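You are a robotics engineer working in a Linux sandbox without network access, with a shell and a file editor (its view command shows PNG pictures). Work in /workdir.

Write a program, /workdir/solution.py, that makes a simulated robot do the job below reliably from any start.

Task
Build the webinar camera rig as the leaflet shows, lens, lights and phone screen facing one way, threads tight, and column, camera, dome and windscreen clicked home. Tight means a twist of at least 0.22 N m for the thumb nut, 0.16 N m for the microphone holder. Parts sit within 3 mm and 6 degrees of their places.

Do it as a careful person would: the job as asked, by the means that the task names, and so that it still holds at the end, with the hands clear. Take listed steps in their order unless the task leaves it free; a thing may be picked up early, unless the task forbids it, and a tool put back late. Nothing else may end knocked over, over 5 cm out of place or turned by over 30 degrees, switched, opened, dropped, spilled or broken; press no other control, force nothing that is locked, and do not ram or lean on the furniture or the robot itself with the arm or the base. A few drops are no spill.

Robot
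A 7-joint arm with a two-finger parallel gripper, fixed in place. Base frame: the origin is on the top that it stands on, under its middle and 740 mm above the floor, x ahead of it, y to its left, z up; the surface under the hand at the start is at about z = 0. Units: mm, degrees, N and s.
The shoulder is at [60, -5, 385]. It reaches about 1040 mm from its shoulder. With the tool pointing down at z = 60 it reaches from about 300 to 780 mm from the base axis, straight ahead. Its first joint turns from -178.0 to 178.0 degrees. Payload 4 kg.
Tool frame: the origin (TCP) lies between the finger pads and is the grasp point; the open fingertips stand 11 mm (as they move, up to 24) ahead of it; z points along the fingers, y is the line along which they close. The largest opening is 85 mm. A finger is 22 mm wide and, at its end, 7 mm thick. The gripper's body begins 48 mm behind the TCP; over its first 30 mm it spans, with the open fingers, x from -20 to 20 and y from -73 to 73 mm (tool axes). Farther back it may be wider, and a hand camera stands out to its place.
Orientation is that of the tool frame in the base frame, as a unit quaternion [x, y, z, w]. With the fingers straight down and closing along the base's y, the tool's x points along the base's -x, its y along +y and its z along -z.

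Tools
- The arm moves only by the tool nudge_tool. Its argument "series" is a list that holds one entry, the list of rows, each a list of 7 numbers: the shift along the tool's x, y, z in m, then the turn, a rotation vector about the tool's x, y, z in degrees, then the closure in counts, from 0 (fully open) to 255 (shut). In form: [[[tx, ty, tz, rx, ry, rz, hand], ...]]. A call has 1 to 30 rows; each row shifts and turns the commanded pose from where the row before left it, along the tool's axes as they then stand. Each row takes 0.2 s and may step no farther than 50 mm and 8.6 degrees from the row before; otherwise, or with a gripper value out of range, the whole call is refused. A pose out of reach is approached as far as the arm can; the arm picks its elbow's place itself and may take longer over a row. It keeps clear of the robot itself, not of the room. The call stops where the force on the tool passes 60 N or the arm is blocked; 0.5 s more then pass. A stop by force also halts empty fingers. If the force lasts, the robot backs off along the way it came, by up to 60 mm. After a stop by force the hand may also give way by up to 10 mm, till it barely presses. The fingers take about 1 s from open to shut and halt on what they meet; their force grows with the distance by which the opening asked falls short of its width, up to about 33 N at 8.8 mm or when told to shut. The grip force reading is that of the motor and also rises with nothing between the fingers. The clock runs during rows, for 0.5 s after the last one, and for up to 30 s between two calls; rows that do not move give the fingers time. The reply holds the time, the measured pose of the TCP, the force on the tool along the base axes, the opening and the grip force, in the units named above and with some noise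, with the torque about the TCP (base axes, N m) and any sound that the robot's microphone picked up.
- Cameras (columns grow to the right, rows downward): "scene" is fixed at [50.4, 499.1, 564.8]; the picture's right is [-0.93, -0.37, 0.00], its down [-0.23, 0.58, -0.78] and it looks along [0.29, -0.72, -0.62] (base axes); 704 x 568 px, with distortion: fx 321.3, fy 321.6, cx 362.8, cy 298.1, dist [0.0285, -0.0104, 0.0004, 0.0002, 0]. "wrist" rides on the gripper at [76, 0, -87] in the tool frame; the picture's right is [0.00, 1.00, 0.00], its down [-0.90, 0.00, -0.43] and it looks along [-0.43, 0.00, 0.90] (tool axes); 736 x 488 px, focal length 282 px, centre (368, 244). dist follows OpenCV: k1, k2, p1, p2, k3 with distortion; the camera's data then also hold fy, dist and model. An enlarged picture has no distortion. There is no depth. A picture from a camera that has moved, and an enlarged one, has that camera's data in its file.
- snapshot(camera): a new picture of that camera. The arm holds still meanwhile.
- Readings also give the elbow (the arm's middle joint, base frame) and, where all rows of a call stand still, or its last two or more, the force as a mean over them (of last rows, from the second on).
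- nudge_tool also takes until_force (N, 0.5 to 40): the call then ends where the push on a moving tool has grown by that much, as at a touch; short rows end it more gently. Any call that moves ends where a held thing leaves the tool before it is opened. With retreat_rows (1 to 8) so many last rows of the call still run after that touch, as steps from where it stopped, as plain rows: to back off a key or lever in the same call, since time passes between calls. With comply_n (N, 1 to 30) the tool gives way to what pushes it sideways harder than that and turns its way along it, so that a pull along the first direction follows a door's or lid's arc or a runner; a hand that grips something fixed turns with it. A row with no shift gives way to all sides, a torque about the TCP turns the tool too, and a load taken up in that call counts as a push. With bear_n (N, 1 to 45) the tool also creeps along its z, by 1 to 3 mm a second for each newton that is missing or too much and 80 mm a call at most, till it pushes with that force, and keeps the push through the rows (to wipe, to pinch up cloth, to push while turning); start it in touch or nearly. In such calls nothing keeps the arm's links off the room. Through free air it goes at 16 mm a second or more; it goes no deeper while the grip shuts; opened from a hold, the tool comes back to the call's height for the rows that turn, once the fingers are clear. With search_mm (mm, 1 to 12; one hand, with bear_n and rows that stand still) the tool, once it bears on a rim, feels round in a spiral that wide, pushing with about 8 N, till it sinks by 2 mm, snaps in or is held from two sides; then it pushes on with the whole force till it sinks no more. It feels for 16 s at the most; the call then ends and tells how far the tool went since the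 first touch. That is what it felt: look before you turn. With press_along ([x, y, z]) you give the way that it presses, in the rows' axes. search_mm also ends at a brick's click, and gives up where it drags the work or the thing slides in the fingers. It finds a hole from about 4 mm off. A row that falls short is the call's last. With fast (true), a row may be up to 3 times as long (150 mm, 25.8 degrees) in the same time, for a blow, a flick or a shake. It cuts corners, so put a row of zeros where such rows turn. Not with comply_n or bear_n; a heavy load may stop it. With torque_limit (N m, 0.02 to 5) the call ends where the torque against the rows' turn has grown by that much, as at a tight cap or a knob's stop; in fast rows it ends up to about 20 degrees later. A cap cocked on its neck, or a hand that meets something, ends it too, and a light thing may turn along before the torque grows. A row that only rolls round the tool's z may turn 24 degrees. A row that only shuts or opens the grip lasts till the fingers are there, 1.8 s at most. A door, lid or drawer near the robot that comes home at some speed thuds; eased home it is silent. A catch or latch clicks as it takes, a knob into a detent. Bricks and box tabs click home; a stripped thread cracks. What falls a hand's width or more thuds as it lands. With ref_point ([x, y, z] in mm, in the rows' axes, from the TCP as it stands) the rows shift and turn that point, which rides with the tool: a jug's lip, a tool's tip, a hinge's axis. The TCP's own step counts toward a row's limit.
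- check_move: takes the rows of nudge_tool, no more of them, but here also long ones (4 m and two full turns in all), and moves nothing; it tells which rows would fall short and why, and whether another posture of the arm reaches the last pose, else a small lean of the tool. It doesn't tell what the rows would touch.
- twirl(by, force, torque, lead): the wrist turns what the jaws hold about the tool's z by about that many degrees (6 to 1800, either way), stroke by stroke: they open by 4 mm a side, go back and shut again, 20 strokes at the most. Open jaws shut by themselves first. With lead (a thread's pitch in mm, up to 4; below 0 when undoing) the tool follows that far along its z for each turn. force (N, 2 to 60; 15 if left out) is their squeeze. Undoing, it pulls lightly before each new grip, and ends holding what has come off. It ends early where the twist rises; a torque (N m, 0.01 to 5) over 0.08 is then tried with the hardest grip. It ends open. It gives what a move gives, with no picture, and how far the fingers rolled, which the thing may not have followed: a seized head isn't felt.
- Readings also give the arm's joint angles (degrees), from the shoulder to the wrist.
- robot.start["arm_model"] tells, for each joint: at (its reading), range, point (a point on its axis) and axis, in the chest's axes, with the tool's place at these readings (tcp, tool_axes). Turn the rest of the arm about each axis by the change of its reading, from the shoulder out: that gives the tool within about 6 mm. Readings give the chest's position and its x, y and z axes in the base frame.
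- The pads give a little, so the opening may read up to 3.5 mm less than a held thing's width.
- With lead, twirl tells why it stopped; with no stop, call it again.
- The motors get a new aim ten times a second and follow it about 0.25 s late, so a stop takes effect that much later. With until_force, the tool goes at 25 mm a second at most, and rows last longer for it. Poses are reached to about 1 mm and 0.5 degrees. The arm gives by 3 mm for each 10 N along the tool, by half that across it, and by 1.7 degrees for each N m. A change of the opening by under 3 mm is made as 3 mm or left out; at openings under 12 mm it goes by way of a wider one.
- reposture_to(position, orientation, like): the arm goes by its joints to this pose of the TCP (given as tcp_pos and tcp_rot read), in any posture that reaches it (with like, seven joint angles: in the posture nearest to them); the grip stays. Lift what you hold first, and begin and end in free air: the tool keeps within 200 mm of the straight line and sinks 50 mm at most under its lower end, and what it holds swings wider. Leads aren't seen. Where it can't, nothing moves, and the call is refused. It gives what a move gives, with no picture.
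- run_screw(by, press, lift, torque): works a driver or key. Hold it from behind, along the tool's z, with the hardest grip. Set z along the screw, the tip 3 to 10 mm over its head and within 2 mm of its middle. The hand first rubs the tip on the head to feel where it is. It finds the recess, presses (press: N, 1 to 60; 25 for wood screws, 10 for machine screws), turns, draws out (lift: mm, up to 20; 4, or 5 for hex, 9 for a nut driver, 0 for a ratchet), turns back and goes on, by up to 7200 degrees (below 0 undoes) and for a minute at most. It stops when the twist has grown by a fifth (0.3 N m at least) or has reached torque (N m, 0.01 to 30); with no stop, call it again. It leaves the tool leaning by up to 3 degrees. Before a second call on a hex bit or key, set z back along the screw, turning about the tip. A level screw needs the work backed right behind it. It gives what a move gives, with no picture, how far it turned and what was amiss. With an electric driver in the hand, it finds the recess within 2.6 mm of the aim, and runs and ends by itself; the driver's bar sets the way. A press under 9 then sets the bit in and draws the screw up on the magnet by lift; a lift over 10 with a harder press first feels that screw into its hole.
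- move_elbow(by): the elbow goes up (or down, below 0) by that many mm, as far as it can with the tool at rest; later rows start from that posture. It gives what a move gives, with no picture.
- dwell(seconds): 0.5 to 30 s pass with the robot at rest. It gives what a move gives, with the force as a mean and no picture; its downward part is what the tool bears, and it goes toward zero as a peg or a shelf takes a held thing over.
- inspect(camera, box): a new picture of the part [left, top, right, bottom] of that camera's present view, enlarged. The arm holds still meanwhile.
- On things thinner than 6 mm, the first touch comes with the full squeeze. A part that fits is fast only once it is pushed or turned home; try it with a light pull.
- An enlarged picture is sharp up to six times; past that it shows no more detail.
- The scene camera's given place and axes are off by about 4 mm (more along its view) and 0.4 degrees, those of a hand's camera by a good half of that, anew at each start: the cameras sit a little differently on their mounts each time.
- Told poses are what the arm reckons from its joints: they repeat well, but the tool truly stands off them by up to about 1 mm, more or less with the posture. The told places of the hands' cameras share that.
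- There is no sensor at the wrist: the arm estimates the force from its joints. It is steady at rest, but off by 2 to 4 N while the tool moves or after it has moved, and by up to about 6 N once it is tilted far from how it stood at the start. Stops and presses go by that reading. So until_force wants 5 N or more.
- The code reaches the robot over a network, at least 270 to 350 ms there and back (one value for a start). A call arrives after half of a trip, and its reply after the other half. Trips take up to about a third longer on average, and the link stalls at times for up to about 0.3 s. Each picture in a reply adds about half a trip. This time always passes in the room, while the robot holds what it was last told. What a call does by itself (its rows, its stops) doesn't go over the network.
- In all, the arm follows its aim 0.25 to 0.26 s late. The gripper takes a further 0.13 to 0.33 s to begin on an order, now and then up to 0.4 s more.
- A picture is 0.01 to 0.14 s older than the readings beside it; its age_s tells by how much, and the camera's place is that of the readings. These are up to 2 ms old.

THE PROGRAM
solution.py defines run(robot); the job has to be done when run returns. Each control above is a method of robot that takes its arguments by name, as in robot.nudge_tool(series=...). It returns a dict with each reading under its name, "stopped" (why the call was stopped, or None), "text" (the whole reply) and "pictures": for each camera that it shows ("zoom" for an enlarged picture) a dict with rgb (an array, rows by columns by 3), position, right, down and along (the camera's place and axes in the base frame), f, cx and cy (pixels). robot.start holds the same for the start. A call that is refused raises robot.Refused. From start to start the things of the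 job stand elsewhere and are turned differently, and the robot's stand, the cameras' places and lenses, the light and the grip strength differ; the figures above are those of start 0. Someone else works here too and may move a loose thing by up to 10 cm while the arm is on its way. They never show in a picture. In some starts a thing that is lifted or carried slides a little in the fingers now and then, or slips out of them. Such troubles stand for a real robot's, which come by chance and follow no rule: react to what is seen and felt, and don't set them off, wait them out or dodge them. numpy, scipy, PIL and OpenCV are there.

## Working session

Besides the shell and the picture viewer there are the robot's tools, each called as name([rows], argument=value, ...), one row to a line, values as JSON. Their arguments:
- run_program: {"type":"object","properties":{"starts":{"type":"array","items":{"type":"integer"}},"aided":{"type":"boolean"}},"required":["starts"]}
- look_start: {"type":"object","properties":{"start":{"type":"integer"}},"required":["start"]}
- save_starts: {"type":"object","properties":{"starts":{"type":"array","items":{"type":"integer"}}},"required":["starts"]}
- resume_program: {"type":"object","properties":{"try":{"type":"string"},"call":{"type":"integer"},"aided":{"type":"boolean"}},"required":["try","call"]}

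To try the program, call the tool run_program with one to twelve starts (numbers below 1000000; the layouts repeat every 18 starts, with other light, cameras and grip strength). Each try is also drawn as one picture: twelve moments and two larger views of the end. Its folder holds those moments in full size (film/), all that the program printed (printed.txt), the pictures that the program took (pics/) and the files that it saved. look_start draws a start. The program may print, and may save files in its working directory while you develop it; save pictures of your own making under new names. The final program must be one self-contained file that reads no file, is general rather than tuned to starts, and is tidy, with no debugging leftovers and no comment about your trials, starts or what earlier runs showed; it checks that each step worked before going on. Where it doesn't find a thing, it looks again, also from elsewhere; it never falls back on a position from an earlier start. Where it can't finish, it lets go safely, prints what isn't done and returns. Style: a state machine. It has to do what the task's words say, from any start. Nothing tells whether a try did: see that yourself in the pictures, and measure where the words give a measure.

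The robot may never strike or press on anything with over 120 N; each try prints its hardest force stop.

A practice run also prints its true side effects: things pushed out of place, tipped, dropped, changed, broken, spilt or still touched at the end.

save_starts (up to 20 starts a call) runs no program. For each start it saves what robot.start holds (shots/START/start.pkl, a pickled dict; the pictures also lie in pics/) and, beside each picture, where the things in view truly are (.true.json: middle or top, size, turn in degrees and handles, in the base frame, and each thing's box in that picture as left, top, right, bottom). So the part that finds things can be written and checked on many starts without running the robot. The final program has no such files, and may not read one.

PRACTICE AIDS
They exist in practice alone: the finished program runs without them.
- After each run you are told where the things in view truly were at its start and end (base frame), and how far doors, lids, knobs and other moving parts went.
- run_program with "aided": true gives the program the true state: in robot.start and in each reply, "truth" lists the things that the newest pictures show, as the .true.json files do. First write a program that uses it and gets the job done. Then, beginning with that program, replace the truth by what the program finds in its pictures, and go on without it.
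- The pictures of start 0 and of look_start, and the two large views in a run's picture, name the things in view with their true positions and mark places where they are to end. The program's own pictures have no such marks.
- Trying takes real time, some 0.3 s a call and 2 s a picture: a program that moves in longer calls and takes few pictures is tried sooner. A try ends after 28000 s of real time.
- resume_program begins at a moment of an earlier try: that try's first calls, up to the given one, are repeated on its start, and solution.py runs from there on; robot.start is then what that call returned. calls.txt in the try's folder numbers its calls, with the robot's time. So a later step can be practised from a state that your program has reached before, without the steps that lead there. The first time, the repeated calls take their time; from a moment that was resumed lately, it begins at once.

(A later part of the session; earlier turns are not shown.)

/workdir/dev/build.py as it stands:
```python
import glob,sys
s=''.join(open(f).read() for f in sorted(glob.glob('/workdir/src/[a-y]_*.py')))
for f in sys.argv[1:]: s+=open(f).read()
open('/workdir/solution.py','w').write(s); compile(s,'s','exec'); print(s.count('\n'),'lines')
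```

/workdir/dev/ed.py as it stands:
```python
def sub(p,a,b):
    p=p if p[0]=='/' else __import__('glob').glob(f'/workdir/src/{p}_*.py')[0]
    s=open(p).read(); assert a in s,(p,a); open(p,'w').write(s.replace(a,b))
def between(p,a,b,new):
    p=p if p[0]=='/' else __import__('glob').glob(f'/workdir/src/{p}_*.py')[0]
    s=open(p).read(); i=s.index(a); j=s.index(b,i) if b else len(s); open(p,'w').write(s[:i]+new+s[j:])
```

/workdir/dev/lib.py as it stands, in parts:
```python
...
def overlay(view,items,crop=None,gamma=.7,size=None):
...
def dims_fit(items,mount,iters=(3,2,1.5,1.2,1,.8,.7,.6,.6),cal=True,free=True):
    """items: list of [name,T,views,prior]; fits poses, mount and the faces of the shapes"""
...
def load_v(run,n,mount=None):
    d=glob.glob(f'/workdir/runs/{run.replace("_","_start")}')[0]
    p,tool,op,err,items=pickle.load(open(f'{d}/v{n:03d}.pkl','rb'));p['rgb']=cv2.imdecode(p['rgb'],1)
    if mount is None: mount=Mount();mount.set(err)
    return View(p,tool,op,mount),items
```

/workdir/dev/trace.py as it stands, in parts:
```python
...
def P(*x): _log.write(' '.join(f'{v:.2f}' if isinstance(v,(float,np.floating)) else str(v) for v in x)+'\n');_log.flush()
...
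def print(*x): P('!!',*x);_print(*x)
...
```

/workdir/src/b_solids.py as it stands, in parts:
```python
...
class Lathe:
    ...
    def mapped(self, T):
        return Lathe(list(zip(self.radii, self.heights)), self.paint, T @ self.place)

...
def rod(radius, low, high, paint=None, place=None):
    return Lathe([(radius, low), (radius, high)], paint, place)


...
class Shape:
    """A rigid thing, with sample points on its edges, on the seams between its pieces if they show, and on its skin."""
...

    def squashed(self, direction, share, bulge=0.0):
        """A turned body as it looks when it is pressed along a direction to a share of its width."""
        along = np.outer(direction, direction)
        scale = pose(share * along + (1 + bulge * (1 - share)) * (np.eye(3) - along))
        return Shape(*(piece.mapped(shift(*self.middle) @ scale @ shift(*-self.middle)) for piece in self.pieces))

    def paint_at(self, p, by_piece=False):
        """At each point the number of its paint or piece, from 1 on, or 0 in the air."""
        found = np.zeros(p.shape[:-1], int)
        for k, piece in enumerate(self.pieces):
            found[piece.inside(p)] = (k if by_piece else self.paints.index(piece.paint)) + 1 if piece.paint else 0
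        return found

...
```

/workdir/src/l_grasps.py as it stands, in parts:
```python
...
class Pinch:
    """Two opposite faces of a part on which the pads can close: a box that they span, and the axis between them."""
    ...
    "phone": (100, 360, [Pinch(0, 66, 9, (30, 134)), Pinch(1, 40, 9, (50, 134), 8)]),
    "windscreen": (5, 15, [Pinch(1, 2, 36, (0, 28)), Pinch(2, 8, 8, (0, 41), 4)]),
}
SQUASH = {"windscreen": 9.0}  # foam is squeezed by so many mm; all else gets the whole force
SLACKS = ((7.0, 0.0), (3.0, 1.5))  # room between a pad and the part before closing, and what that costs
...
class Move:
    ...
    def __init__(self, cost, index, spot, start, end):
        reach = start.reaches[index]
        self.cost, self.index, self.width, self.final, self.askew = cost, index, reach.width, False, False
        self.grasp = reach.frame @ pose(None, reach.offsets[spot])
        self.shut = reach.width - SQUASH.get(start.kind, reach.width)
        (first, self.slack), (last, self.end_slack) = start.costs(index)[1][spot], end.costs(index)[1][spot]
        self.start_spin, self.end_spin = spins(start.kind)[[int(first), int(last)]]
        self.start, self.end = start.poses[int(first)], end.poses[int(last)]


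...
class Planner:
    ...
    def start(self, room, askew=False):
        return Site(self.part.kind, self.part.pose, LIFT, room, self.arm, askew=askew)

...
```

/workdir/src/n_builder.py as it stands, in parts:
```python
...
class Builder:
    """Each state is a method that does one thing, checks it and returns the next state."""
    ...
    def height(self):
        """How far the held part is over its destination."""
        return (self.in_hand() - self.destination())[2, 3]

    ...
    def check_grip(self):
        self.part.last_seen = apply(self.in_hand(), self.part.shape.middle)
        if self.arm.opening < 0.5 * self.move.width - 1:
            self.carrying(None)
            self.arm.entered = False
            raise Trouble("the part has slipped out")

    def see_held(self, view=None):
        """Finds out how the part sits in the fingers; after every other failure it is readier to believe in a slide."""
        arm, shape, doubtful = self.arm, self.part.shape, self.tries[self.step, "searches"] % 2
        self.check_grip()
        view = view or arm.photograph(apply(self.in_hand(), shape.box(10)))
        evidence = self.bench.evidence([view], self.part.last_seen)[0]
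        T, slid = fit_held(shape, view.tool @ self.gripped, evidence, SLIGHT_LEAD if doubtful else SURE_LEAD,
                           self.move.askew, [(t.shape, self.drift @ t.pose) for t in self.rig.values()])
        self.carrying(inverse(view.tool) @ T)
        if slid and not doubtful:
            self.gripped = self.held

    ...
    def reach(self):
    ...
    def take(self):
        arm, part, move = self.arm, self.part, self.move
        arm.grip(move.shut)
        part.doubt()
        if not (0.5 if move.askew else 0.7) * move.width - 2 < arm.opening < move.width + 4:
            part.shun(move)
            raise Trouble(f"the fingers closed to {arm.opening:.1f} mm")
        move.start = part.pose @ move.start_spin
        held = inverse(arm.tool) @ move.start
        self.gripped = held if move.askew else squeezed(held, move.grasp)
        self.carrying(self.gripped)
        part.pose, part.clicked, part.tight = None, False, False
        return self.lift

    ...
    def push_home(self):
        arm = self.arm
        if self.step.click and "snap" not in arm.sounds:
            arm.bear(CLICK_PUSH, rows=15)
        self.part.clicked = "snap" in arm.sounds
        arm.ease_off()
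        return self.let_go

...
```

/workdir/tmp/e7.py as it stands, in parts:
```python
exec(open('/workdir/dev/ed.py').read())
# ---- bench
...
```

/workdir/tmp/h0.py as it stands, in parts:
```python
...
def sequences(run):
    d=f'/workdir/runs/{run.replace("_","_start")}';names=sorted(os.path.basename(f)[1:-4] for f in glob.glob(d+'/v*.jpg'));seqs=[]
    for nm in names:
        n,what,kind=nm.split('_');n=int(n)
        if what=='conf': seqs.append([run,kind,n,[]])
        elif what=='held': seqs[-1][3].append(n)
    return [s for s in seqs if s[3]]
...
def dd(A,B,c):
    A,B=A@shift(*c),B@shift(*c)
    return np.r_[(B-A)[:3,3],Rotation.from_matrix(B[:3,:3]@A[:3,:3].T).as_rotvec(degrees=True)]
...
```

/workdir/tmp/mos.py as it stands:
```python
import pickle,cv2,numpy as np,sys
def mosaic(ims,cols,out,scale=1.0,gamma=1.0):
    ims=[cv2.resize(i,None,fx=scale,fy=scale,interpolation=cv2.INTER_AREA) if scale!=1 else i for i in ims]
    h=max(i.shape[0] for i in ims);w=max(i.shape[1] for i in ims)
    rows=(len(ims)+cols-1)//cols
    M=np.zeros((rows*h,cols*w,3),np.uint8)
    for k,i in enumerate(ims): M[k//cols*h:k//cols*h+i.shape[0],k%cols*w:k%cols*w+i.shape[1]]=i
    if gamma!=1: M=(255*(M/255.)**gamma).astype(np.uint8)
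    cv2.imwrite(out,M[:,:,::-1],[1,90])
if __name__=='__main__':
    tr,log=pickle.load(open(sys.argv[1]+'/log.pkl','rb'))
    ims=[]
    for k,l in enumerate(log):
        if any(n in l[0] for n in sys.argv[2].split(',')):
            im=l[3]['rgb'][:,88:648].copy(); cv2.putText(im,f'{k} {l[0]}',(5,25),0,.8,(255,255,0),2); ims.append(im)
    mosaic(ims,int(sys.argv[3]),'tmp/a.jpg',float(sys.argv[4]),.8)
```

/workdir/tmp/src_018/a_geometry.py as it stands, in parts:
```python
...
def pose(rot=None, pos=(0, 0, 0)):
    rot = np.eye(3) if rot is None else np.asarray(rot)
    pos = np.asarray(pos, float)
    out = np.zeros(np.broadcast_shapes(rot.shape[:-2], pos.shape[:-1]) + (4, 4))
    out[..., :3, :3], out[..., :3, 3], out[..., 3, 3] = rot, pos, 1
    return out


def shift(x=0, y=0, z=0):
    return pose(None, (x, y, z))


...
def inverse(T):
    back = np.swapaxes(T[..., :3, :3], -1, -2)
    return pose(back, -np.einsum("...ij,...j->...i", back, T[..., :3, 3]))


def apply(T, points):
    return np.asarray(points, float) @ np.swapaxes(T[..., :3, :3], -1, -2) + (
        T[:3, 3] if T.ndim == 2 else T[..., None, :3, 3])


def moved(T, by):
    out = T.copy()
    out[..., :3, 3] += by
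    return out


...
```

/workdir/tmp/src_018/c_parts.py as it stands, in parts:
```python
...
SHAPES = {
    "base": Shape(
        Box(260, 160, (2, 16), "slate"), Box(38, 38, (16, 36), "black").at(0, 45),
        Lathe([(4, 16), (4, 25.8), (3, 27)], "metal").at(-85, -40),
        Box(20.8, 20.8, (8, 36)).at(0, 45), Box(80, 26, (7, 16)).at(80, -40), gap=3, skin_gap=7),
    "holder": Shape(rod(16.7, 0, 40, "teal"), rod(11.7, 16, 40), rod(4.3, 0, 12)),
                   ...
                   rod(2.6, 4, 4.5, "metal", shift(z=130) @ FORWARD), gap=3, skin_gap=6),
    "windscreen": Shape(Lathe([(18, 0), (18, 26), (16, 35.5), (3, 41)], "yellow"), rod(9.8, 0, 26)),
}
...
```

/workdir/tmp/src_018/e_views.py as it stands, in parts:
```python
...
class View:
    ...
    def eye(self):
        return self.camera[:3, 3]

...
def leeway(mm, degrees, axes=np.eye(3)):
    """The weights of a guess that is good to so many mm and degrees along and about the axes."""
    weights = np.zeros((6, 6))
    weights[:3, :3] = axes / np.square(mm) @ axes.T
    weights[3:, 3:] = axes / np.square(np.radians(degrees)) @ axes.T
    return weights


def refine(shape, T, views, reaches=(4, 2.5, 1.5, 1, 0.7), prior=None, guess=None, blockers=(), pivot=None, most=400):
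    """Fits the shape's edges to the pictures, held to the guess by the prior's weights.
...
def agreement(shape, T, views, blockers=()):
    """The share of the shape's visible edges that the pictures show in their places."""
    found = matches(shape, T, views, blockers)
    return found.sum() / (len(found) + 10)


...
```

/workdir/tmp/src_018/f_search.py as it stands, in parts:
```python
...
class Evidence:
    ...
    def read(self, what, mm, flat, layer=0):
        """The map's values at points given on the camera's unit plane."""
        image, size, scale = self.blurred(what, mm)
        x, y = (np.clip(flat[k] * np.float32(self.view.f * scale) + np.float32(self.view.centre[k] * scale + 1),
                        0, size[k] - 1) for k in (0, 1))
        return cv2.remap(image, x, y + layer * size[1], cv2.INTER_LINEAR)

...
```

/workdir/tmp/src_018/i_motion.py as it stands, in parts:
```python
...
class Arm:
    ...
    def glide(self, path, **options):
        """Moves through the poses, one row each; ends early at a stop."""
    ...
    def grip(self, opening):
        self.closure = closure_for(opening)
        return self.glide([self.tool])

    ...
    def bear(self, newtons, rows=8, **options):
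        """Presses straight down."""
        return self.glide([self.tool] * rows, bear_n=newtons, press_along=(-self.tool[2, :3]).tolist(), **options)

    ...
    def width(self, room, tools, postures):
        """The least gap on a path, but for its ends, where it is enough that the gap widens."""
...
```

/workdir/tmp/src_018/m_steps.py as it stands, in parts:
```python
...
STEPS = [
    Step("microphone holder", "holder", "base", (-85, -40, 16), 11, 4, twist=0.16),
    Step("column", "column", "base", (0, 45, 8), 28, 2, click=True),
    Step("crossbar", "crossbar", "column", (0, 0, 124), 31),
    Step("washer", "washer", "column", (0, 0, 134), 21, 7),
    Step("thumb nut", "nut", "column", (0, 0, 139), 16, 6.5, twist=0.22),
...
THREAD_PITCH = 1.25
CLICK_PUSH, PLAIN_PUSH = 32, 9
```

```bash
cd /workdir; cat > tmp/w1.py <<'EOF'
exec(open('/workdir/tmp/h0.py').read())
import time
sh=SHAPES['windscreen'];ims=[]
for run,c,h in (('019_42',20,21),('019_42',20,22),('019_45',19,20),('019_42',30,31),('019_45',29,30),('019_44',0,0)):
    if not c:
        continue
    vc,ic=load_v(run,c);v,ih=load_v(run,h);v1=load_v(run,c+1)[0]
    held=inverse(moved(v1.tool,-30*Z))@ic[0][1]
    held=moved(held,-apply(held,sh.middle)[1]*Y)
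    d=held[1,:3]
    out=[]
    for bulge in (-0.1,0,0.1,0.2,0.3):
        t=time.time();s=sh.squashed(d,(v.opening+.3)/36,bulge)
        best=None
        for dz in (0,4,8,-4):
            T=refine(s,moved(v.tool@held,dz*Z),[v],(3.5,2.5,1.5,1,.7),leeway([2,.6,2],[1.5,5,1.5],v.tool[:3,:3]))
            a=agreement(s,T,[v])
            if best is None or a>best[0]: best=a,T,s
        out.append(best)
    print(run,h,v.opening,[round(b[0],2) for b in out],dd(held,inverse(v.tool)@out[1][1],sh.middle).round(1),round(time.time()-t,2))
    ims.append(overlay(v,[(out[1][2],out[1][1])],crop=1.15,gamma=.55,size=440))
mosaic(ims,3,'/workdir/tmp/a.jpg')
EOF
OMP_NUM_THREADS=1 timeout 300 python3 tmp/w1.py
```

```text
019_42 21 26.9 [np.float64(0.57), np.float64(0.58), np.float64(0.6), np.float64(0.51), np.float64(0.44)] [-0.8  0.1 -1.   0.2 -0.6 -0.1] 0.05
019_42 22 26.9 [np.float64(0.62), np.float64(0.63), np.float64(0.64), np.float64(0.55), np.float64(0.49)] [-0.8  0.  -1.   0.1 -0.6 -0.2] 0.05
019_45 20 27.8 [np.float64(0.56), np.float64(0.54), np.float64(0.63), np.float64(0.62), np.float64(0.56)] [ 4.   0.9 -1.4 -2.5  9.3  1.8] 0.06
019_42 31 28.4 [np.float64(0.71), np.float64(0.75), np.float64(0.71), np.float64(0.63), np.float64(0.59)] [ 0.2 -0.1 -0.3  0.3  0.1  0.2] 0.05
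019_45 30 28.5 [np.float64(0.49), np.float64(0.53), np.float64(0.49), np.float64(0.48), np.float64(0.5)] [ 0.  -0.3 -4.  -1.3 -0.3 -0. ] 0.04
```

View /workdir/tmp/a.jpg

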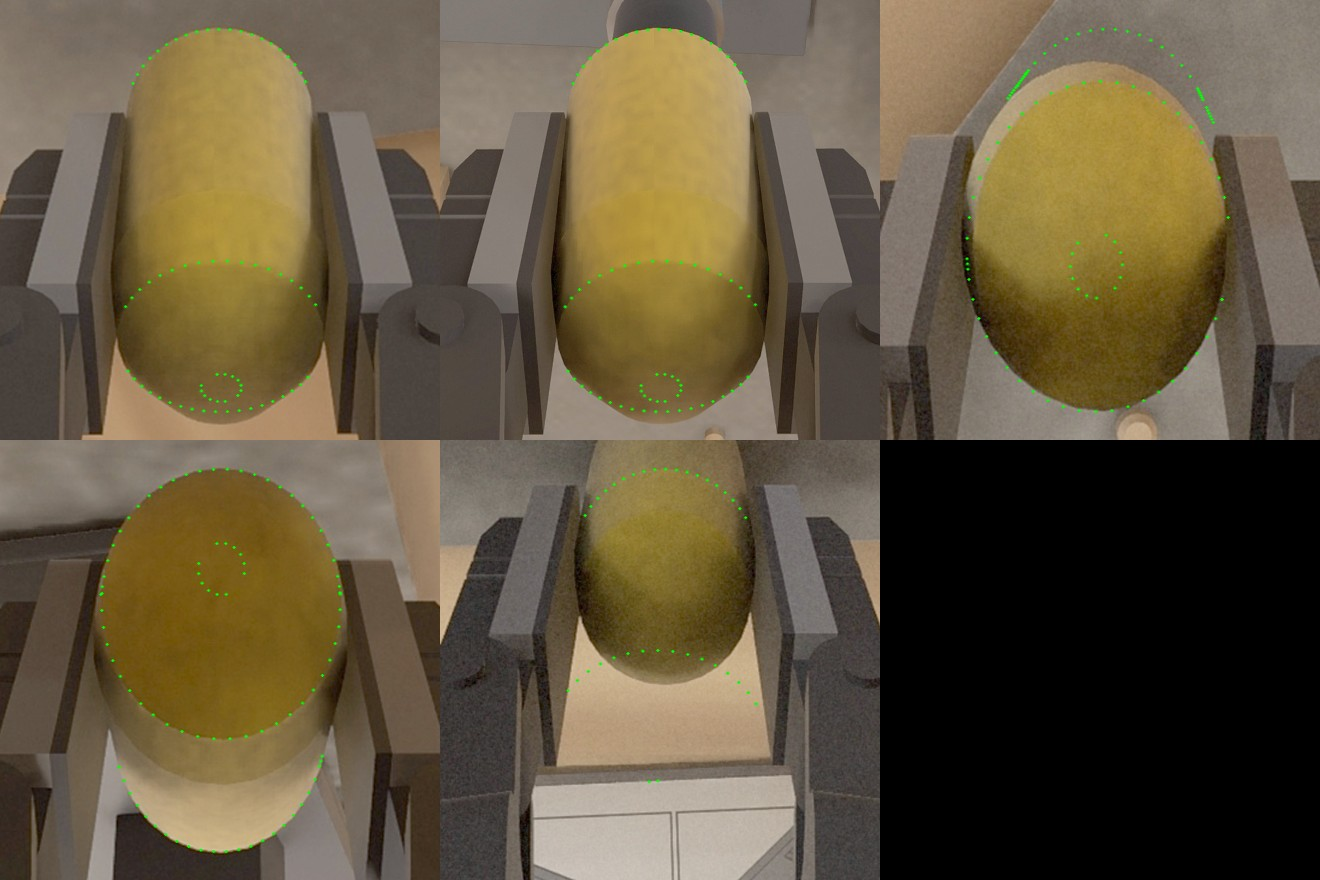

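```bash
cd /workdir; cat > /tmp/e1.py <<'EOF'
exec(open('/workdir/dev/ed.py').read())
between('b','    def squashed(','    def paint_at(','''    def squashed(self, direction, share):
        """A turned body as it looks when it is pressed along a direction to a share of its width."""
        scale = shift(*self.middle) @ pose(np.eye(3) + (share - 1) * np.outer(direction, direction)) @ shift(*-self.middle)
        return Shape(*(piece.mapped(scale) for piece in self.pieces), seams=self.seams)

''')
sub('c','''    "windscreen": Shape(Lathe([(18, 0), (18, 26), (16, 35.5), (3, 41)], "yellow"), rod(9.8, 0, 26)),''',
'''    "windscreen": Shape(rod(18, 0, 26, "yellow"), Lathe([(18, 26), (16, 35.5), (0.5, 42)], "yellow"), rod(9.8, 0, 26), seams=True),''')
EOF
python3 /tmp/e1.py; cat > tmp/w2.py <<'EOF'
exec(open('/workdir/tmp/h0.py').read())
ims=[]
for run in ['018_42','018_47','018_45','019_44','019_47','019_45']:
    d=f'/workdir/runs/{run.replace("_","_start")}'
    ns=sorted(int(os.path.basename(f)[1:4]) for f in glob.glob(d+'/v*exam_windscreen.jpg'))
    items=[];m=None
    for a in ns[:10]:
        v,it=load_v(run,a,m);m=v.mount
        if items and np.allclose(items[-1][1],it[0][1]): items[-1][2].append(v)
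        else: items.append(['windscreen',it[0][1],[v],leeway(2,4)])
    print(run,len(items));sh=dims_fit(items,m,cal=False)
    for i in items[:1]+items[-1:]:
        ims.append(overlay(i[2][-1],[(SHAPES['windscreen'],i[1])],crop=1.15,gamma=.55,size=400))
mosaic(ims,4,'/workdir/tmp/a.jpg')
EOF
OMP_NUM_THREADS=1 timeout 300 python3 tmp/w2.py | grep -v mount
```

```text
018_42 5
windscreen: L[18.1 -0.6 18.0 26.1] L[18.0 27.3 16.0 35.5 (0.5) (42)] L[(9.8) (0) (9.8) (26)] 
018_47 5
windscreen: L[18.1 -0.4 18.1 25.2] L[18.1 27.4 16.0 35.8 0.2 41.4] L[9.8 -0.4 (9.8) (26)] 
018_45 5
windscreen: L[18.1 -0.4 18.1 25.5] L[17.9 27.7 16.0 35.3 (0.5) (42)] L[(9.8) (0) (9.8) (26)] 
019_44 5
windscreen: L[18.0 -0.4 18.0 25.9] L[18.0 27.4 15.9 35.6 (0.5) 42.5] L[9.8 -0.2 9.8 26.0] 
019_47 5
windscreen: L[18.1 -0.3 18.2 24.6] L[18.1 27.7 16.1 35.8 0.4 41.8] L[9.9 -0.4 (9.8) (26)] 
019_45 5
windscreen: L[18.0 -0.3 18.0 26.3] L[18.0 27.1 15.9 35.4 (0.5) (42)] L[9.5 0.3 (9.8) (26)] 
```

View /workdir/tmp/a.jpg

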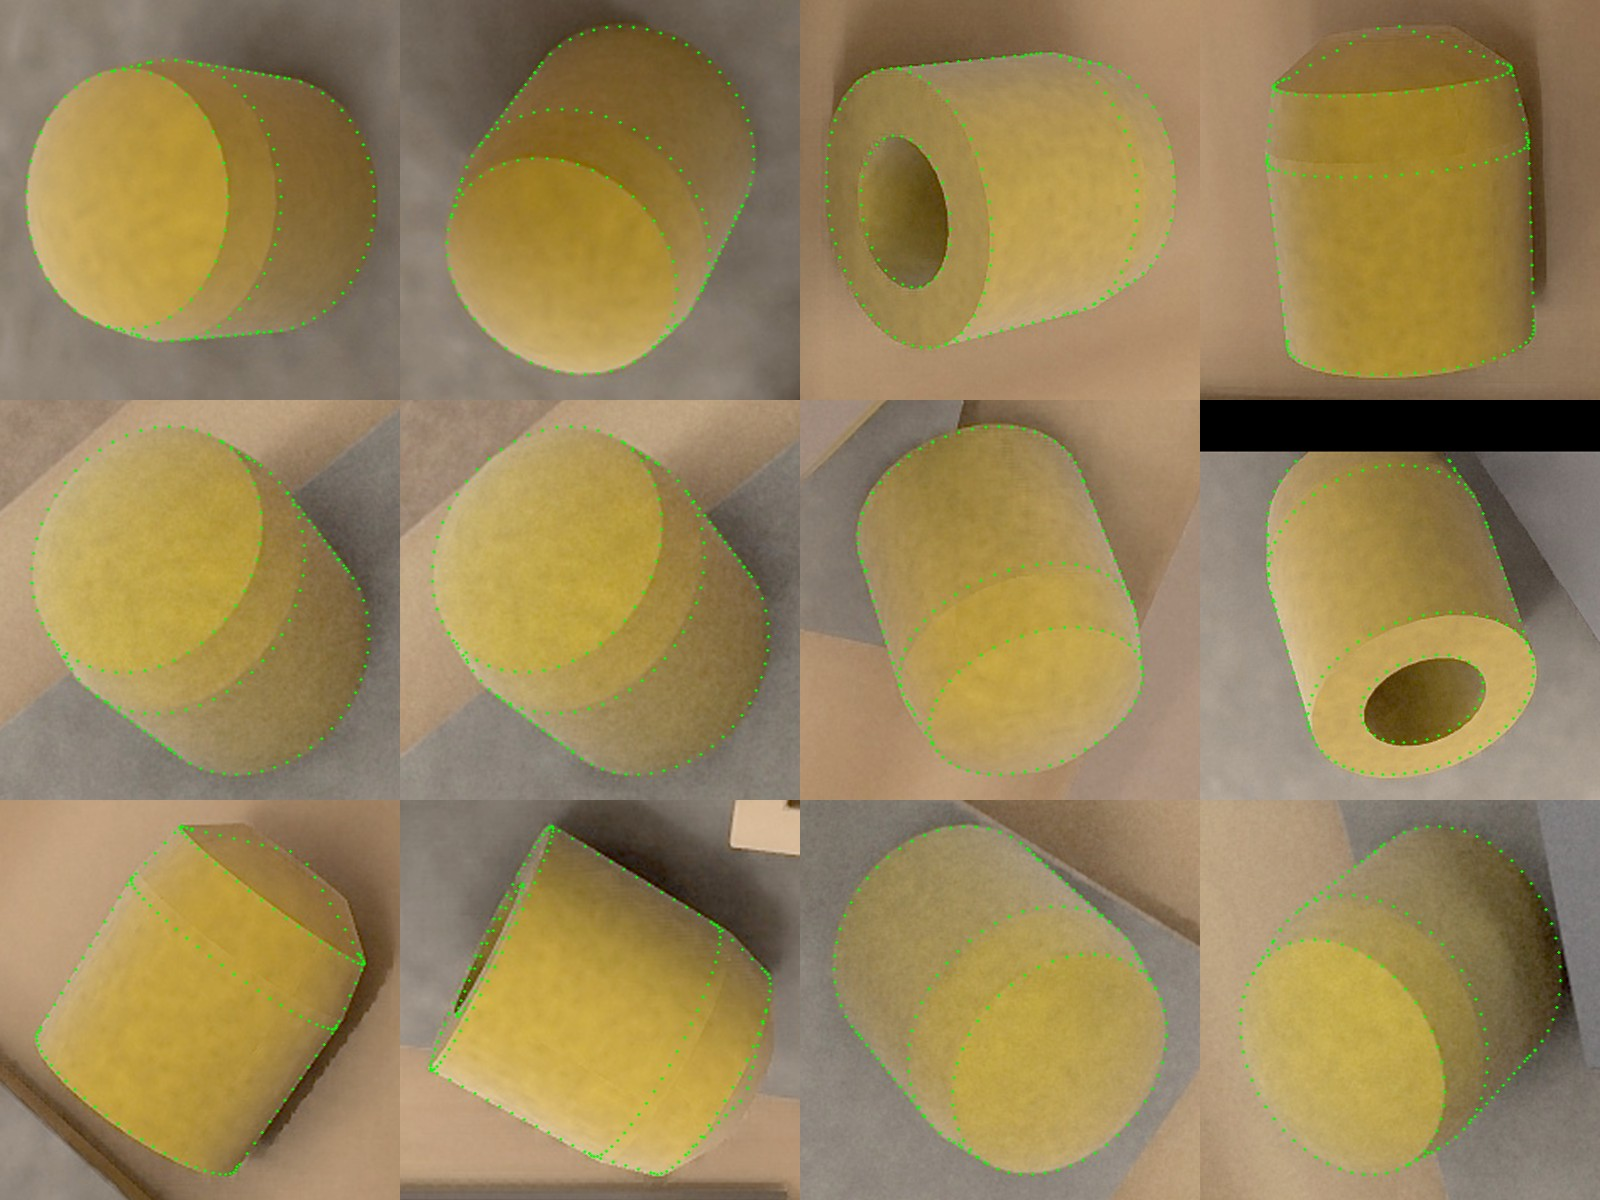

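```bash
cd /workdir; cat > /tmp/e1.py <<'EOF'
exec(open('/workdir/dev/ed.py').read())
sub('c','''Shape(rod(18, 0, 26, "yellow"), Lathe([(18, 26), (16, 35.5), (0.5, 42)], "yellow"), rod(9.8, 0, 26), seams=True),''',
'''Shape(rod(18, 0, 28, "yellow"), Lathe([(18, 28), (16, 36), (10, 40.2), (7, 41.3), (0.5, 42)], "yellow"),
                        rod(9.8, 0, 26), seams=True),''')
sub('l','''SQUASH = {"windscreen": 9.0}  # foam is squeezed by so many mm; all else gets the whole force''',
'''SQUASH = {"windscreen": 15.0}  # foam is squeezed by so many mm; all else gets the whole force''')
sub('l','Pinch(2, 8, 8, (0, 41), 4)','Pinch(2, 8, 8, (0, 42), 4)')
sub('l','''        self.shut = reach.width - SQUASH.get(start.kind, reach.width)
''','''        self.shut = reach.width - SQUASH.get(start.kind, reach.width)
        self.empty = max(reach.width / 2 - 1, self.shut + 1)  # fingers that are closer than this hold nothing
''')
sub('n','''        if self.arm.opening < 0.5 * self.move.width - 1:''','''        if self.arm.opening < self.move.empty:''')
sub('n','''        if not (0.5 if move.askew else 0.7) * move.width - 2 < arm.opening < move.width + 4:''',
'''        if not (move.empty if move.askew or move.shut else 0.7 * move.width - 2) < arm.opening < move.width + 4:''')
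sub('n','''        self.check_grip()
        view = view or arm''','''        self.check_grip()
        if self.move.shut:
            shape = shape.squashed(self.gripped[1, :3], arm.opening / self.move.width)
        view = view or arm''')
sub('n','''        if self.step.click and "snap" not in arm.sounds:
            arm.bear(CLICK_PUSH, rows=15)''','''        if self.step.click and "snap" not in arm.sounds:
            arm.bear(FOAM_PUSH if self.move.shut else CLICK_PUSH, rows=15)''')
sub('m','CLICK_PUSH, PLAIN_PUSH = 32, 9','CLICK_PUSH, FOAM_PUSH, PLAIN_PUSH = 32, 12, 9')
EOF
python3 /tmp/e1.py; OMP_NUM_THREADS=1 timeout 300 python3 tmp/w2.py | grep -v mount
cat > dev/t_foam.py <<'EOF'

STEPS[:]=[s for s in STEPS if s.kind in('holder','microphone','windscreen')]
Builder.bystanders=lambda s:[]
Builder.PATIENCE['setbacks']=3
_cg=Builder.check_grip
def check_grip(s):
    if s.move.shut: P('  grip op',s.arm.opening,s.arm.reply['gripper_force'],s.arm.sounds,s.height())
    return _cg(s)
Builder.check_grip=check_grip
EOF
python3 dev/build.py dev/trace.py dev/t_foam.py
```

```text
018_42 5
windscreen: L[18.1 -0.2 18.1 27.7] L[18.0 28.2 16.0 35.8 (10) (40.2) (7) (41.3) (0.5) (42)] L[(9.8) (0) (9.8) (26)] 
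018_47 5
windscreen: L[18.1 -0.2 18.1 27.6] L[18.0 28.3 16.0 35.9 9.3 40.8 7.7 41.3 (0.5) 41.3] L[9.8 -0.2 (9.8) (26)] 
018_45 5
windscreen: L[18.1 0.1 18.1 27.5] L[17.9 28.2 15.9 35.7 (10) (40.2) (7) (41.3) (0.5) (42)] L[(9.8) (0) (9.8) (26)] 
019_44 5
windscreen: L[18.0 -0.3 18.1 27.4] L[17.9 28.4 15.9 35.9 9.5 40.5 (7) 41.5 (0.5) (42)] L[9.8 -0.0 9.8 25.9] 
019_47 5
windscreen: L[18.1 -0.1 18.1 27.6] L[18.0 28.4 16.1 36.1 9.3 41.0 8.4 41.3 (0.5) 41.8] L[9.8 -0.2 (9.8) (26)] 
019_45 5
windscreen: L[18.0 0.0 18.0 27.9] L[18.0 27.9 15.9 35.8 (10) (40.2) (7) (41.3) (0.5) (42)] L[10.0 -0.0 (9.8) (26)] 
2855 lines
```

View /workdir/tmp/a.jpg

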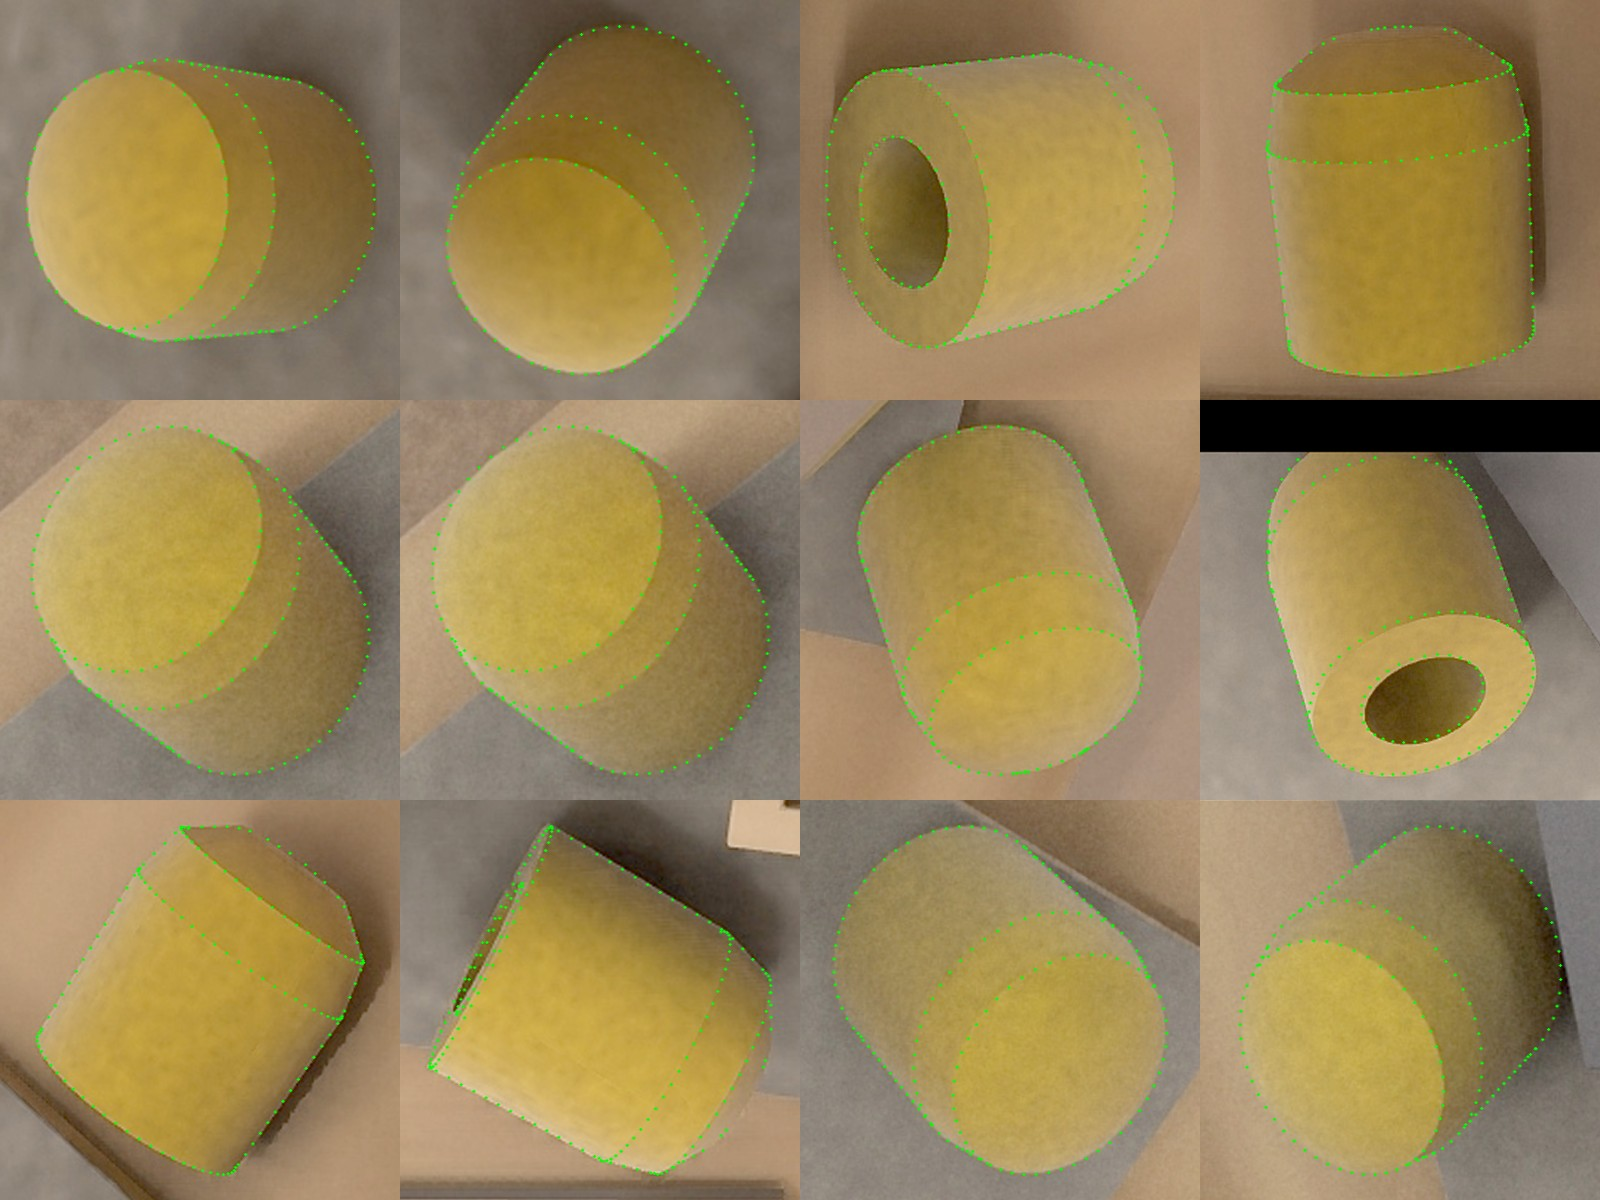

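```bash
cd /workdir; cat > /tmp/e1.py <<'EOF'
exec(open('/workdir/dev/ed.py').read())
sub('c','(10, 40.2), (7, 41.3)','(9.7, 40.5), (7.5, 41.3)')
sub('n','''        arm.grip(move.shut)
''','''        arm.grip(move.shut)
        if move.shut:
            arm.glide([arm.tool] * 5)
''')
EOF
python3 /tmp/e1.py; python3 dev/build.py dev/trace.py dev/t_foam.py; OMP_NUM_THREADS=1 python3 -c "
exec(open('dev/lib.py').read());s=SHAPES['windscreen'];print(np.unique(s.edge[~s.smooth][:,2].round(1)))"
```

```text
2857 lines
[ 0. 26. 28. 36.]
```

run_program(starts=[42,45,47,44])

```text
start 42: the program ran to its end; ended at 712 s after 308 calls; force stops 0; side effects: none; picture: runs/020_start42/film.png
truly, at the start (base frame, mm): crossbar middle [390.0, 457.0, 29.0], turned 180.0 degrees; thick washer middle [580.0, 460.0, 19.0], turned 180.0 degrees; video light middle [219.0, 386.0, 29.0], turned -105.0 degrees; diffuser middle [180.0, 465.0, 41.0], turned 180.0 degrees; video light middle [107.0, 394.0, 27.0], turned 96.0 degrees; diffuser middle [70.0, 465.0, 41.0], turned 180.0 degrees; pencil microphone middle [523.0, 139.0, 25.0], turned 125.0 degrees; phone cradle middle [-32.0, 362.0, 23.0], turned 12.0 degrees; pink phone middle [70.0, 260.0, 75.0], turned 180.0 degrees; square column middle [666.0, 500.0, 21.0], turned 102.0 degrees; thumb nut middle [811.0, 439.0, 10.0], turned -55.0 degrees; small camera middle [658.0, 206.0, 36.0], turned 121.0 degrees; signal dome middle [578.0, 324.0, 17.0], turned -119.0 degrees; microphone holder middle [700.0, 333.0, 28.0], turned -32.0 degrees; foam windscreen middle [757.0, 254.0, 29.0], turned 38.0 degrees; rig leaflet middle [455.0, 8.0, 133.0], turned -174.0 degrees
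truly, at the end (base frame, mm): crossbar middle [391.0, 457.0, 29.0], turned 180.0 degrees; thick washer middle [580.0, 460.0, 19.0], turned 180.0 degrees; video light middle [220.0, 384.0, 31.0], turned -105.0 degrees; diffuser middle [180.0, 465.0, 41.0], turned 180.0 degrees; video light middle [110.0, 394.0, 27.0], turned 97.0 degrees; diffuser middle [70.0, 465.0, 41.0], turned 180.0 degrees; pencil microphone middle [476.0, 340.0, 84.0], turned 160.0 degrees; phone cradle middle [-33.0, 363.0, 23.0], turned 12.0 degrees; pink phone middle [70.0, 260.0, 75.0], turned 180.0 degrees; square column middle [666.0, 501.0, 21.0], turned 104.0 degrees; thumb nut middle [811.0, 439.0, 10.0], turned -56.0 degrees; small camera middle [658.0, 206.0, 36.0], turned 121.0 degrees; signal dome middle [578.0, 325.0, 17.0], turned -119.0 degrees; microphone holder middle [475.0, 340.0, 44.0], turned 119.0 degrees; foam windscreen middle [475.0, 335.0, 142.0], turned -118.0 degrees; rig leaflet middle [455.0, 7.0, 133.0], turned -174.0 degrees
windscreen: the part doesn't go in
windscreen: the part doesn't go in
windscreen: the part doesn't go in
windscreen: the part doesn't go in
Not done: windscreen

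start 45: the program ran to its end; ended at 490 s after 215 calls; force stops 0; side effects: rig foam on the floor; picture: runs/020_start45/film.png
truly, at the start (base frame, mm): crossbar middle [390.0, 507.0, 29.0], turned 180.0 degrees; thick washer middle [580.0, 510.0, 19.0], turned 180.0 degrees; video light middle [-28.0, 421.0, 17.0], turned 40.0 degrees; diffuser middle [180.0, 515.0, 41.0], turned 180.0 degrees; video light middle [133.0, 371.0, 20.0], turned 158.0 degrees; diffuser middle [70.0, 515.0, 41.0], turned 180.0 degrees; pencil microphone middle [487.0, 237.0, 52.0], turned -11.0 degrees; phone cradle middle [180.0, 310.0, 25.0], turned 180.0 degrees; pink phone middle [70.0, 310.0, 75.0], turned 180.0 degrees; square column middle [687.0, 359.0, 23.0], turned -16.0 degrees; thumb nut middle [761.0, 454.0, 17.0], turned -53.0 degrees; small camera middle [587.0, 390.0, 36.0], turned 131.0 degrees; signal dome middle [841.0, 318.0, 9.0], turned 53.0 degrees; microphone holder middle [719.0, 238.0, 28.0], turned 159.0 degrees; foam windscreen middle [742.0, 542.0, 29.0], turned 63.0 degrees; rig leaflet middle [425.0, 57.0, 133.0], turned -178.0 degrees
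truly, at the end (base frame, mm): crossbar middle [390.0, 507.0, 29.0], turned 180.0 degrees; thick washer middle [580.0, 510.0, 19.0], turned 180.0 degrees; video light middle [-29.0, 421.0, 17.0], turned 41.0 degrees; diffuser middle [180.0, 515.0, 41.0], turned 180.0 degrees; video light middle [133.0, 371.0, 20.0], turned 158.0 degrees; diffuser middle [70.0, 515.0, 41.0], turned 180.0 degrees; pencil microphone middle [440.0, 484.0, 41.0], turned 135.0 degrees; phone cradle middle [180.0, 310.0, 25.0], turned 180.0 degrees; pink phone middle [70.0, 310.0, 75.0], turned 180.0 degrees; square column middle [688.0, 359.0, 23.0], turned -16.0 degrees; thumb nut middle [761.0, 454.0, 17.0], turned -53.0 degrees; small camera middle [586.0, 390.0, 36.0], turned 130.0 degrees; signal dome middle [841.0, 318.0, 9.0], turned 53.0 degrees; microphone holder middle [475.0, 390.0, 44.0], turned -79.0 degrees; foam windscreen middle [515.0, 771.0, -719.0], turned 44.0 degrees; rig leaflet middle [425.0, 57.0, 133.0], turned -178.0 degrees
windscreen: the part has slipped out
windscreen: the arm fell short on its way (stopped in row 1: the held thing left the tool; the commanded pose is now the measured one)
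windscreen: the part isn't to be seen
windscreen: the part has moved
Not done: windscreen

start 47: the program ran to its end; ended at 557 s after 212 calls; force stops 0; side effects: none; picture: runs/020_start47/film.png
truly, at the start (base frame, mm): crossbar middle [340.0, 507.0, 29.0], turned 180.0 degrees; thick washer middle [530.0, 510.0, 19.0], turned 180.0 degrees; video light middle [-81.0, 461.0, 18.0], turned 10.0 degrees; diffuser middle [130.0, 515.0, 41.0], turned 180.0 degrees; video light middle [-12.0, 392.0, 20.0], turned -2.0 degrees; diffuser middle [20.0, 515.0, 41.0], turned 180.0 degrees; pencil microphone middle [587.0, 271.0, 52.0], turned -61.0 degrees; phone cradle middle [140.0, 331.0, 25.0], turned -15.0 degrees; pink phone middle [20.0, 310.0, 75.0], turned 180.0 degrees; square column middle [645.0, 450.0, 23.0], turned 148.0 degrees; thumb nut middle [571.0, 570.0, 10.0], turned -55.0 degrees; small camera middle [655.0, 369.0, 36.0], turned -151.0 degrees; signal dome middle [694.0, 207.0, 9.0], turned -170.0 degrees; microphone holder middle [702.0, 281.0, 28.0], turned 94.0 degrees; foam windscreen middle [786.0, 484.0, 18.0], turned -92.0 degrees; rig leaflet middle [354.0, 68.0, 133.0], turned -169.0 degrees
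truly, at the end (base frame, mm): crossbar middle [340.0, 507.0, 29.0], turned 180.0 degrees; thick washer middle [530.0, 510.0, 19.0], turned 180.0 degrees; video light middle [-81.0, 461.0, 18.0], turned 10.0 degrees; diffuser middle [130.0, 515.0, 41.0], turned 180.0 degrees; video light middle [-12.0, 392.0, 20.0], turned -2.0 degrees; diffuser middle [20.0, 515.0, 41.0], turned 180.0 degrees; pencil microphone middle [425.0, 390.0, 84.0], turned -37.0 degrees; phone cradle middle [140.0, 331.0, 25.0], turned -15.0 degrees; pink phone middle [20.0, 310.0, 75.0], turned 180.0 degrees; square column middle [644.0, 450.0, 23.0], turned 148.0 degrees; thumb nut middle [571.0, 570.0, 10.0], turned -55.0 degrees; small camera middle [655.0, 369.0, 36.0], turned -151.0 degrees; signal dome middle [694.0, 207.0, 9.0], turned -170.0 degrees; microphone holder middle [425.0, 390.0, 44.0], turned 83.0 degrees; foam windscreen middle [383.0, 447.0, 38.0], turned -1.0 degrees; rig leaflet middle [354.0, 68.0, 133.0], turned -169.0 degrees
windscreen: no clear way to the part
windscreen: the part has left the fingers
windscreen: the part has slipped out
windscreen: no clear way with the part
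Not done: windscreen

start 44: the program ran to its end; ended at 667 s after 305 calls; force stops 0; side effects: none; picture: runs/020_start44/film.png
truly, at the start (base frame, mm): crossbar middle [507.0, 310.0, 29.0], turned 90.0 degrees; thick washer middle [510.0, 120.0, 19.0], turned 90.0 degrees; video light middle [573.0, 519.0, 18.0], turned 72.0 degrees; diffuser middle [515.0, 520.0, 41.0], turned 90.0 degrees; video light middle [360.0, 619.0, 20.0], turned 103.0 degrees; diffuser middle [515.0, 630.0, 41.0], turned 90.0 degrees; pencil microphone middle [237.0, 248.0, 52.0], turned 151.0 degrees; phone cradle middle [420.0, 730.0, 23.0], turned 29.0 degrees; pink phone middle [310.0, 630.0, 75.0], turned 90.0 degrees; square column middle [479.0, -5.0, 24.0], turned -29.0 degrees; thumb nut middle [339.0, 21.0, 17.0], turned -23.0 degrees; small camera middle [224.0, 25.0, 28.0], turned 108.0 degrees; signal dome middle [405.0, -54.0, 17.0], turned -132.0 degrees; microphone holder middle [349.0, 97.0, 28.0], turned 136.0 degrees; foam windscreen middle [572.0, -71.0, 25.0], turned -84.0 degrees; rig parts board middle [395.0, 310.0, 15.0], turned 90.0 degrees
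truly, at the end (base frame, mm): crossbar middle [507.0, 310.0, 29.0], turned 90.0 degrees; thick washer middle [510.0, 120.0, 19.0], turned 90.0 degrees; video light middle [574.0, 519.0, 17.0], turned 72.0 degrees; diffuser middle [515.0, 520.0, 41.0], turned 90.0 degrees; video light middle [360.0, 619.0, 20.0], turned 103.0 degrees; diffuser middle [515.0, 630.0, 41.0], turned 90.0 degrees; pencil microphone middle [390.0, 225.0, 84.0], turned -119.0 degrees; phone cradle middle [420.0, 732.0, 23.0], turned 28.0 degrees; pink phone middle [310.0, 630.0, 75.0], turned 90.0 degrees; square column middle [480.0, -5.0, 24.0], turned -29.0 degrees; thumb nut middle [339.0, 21.0, 17.0], turned -23.0 degrees; small camera middle [224.0, 25.0, 28.0], turned 108.0 degrees; signal dome middle [406.0, -54.0, 17.0], turned -132.0 degrees; microphone holder middle [390.0, 225.0, 44.0], turned -122.0 degrees; foam windscreen middle [398.0, 222.0, 142.0], turned -137.0 degrees; rig parts board middle [395.0, 310.0, 15.0], turned 90.0 degrees
windscreen: the part doesn't go in
windscreen: the part doesn't go in
windscreen: the part doesn't go in
windscreen: the part doesn't go in
Not done: windscreen
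```

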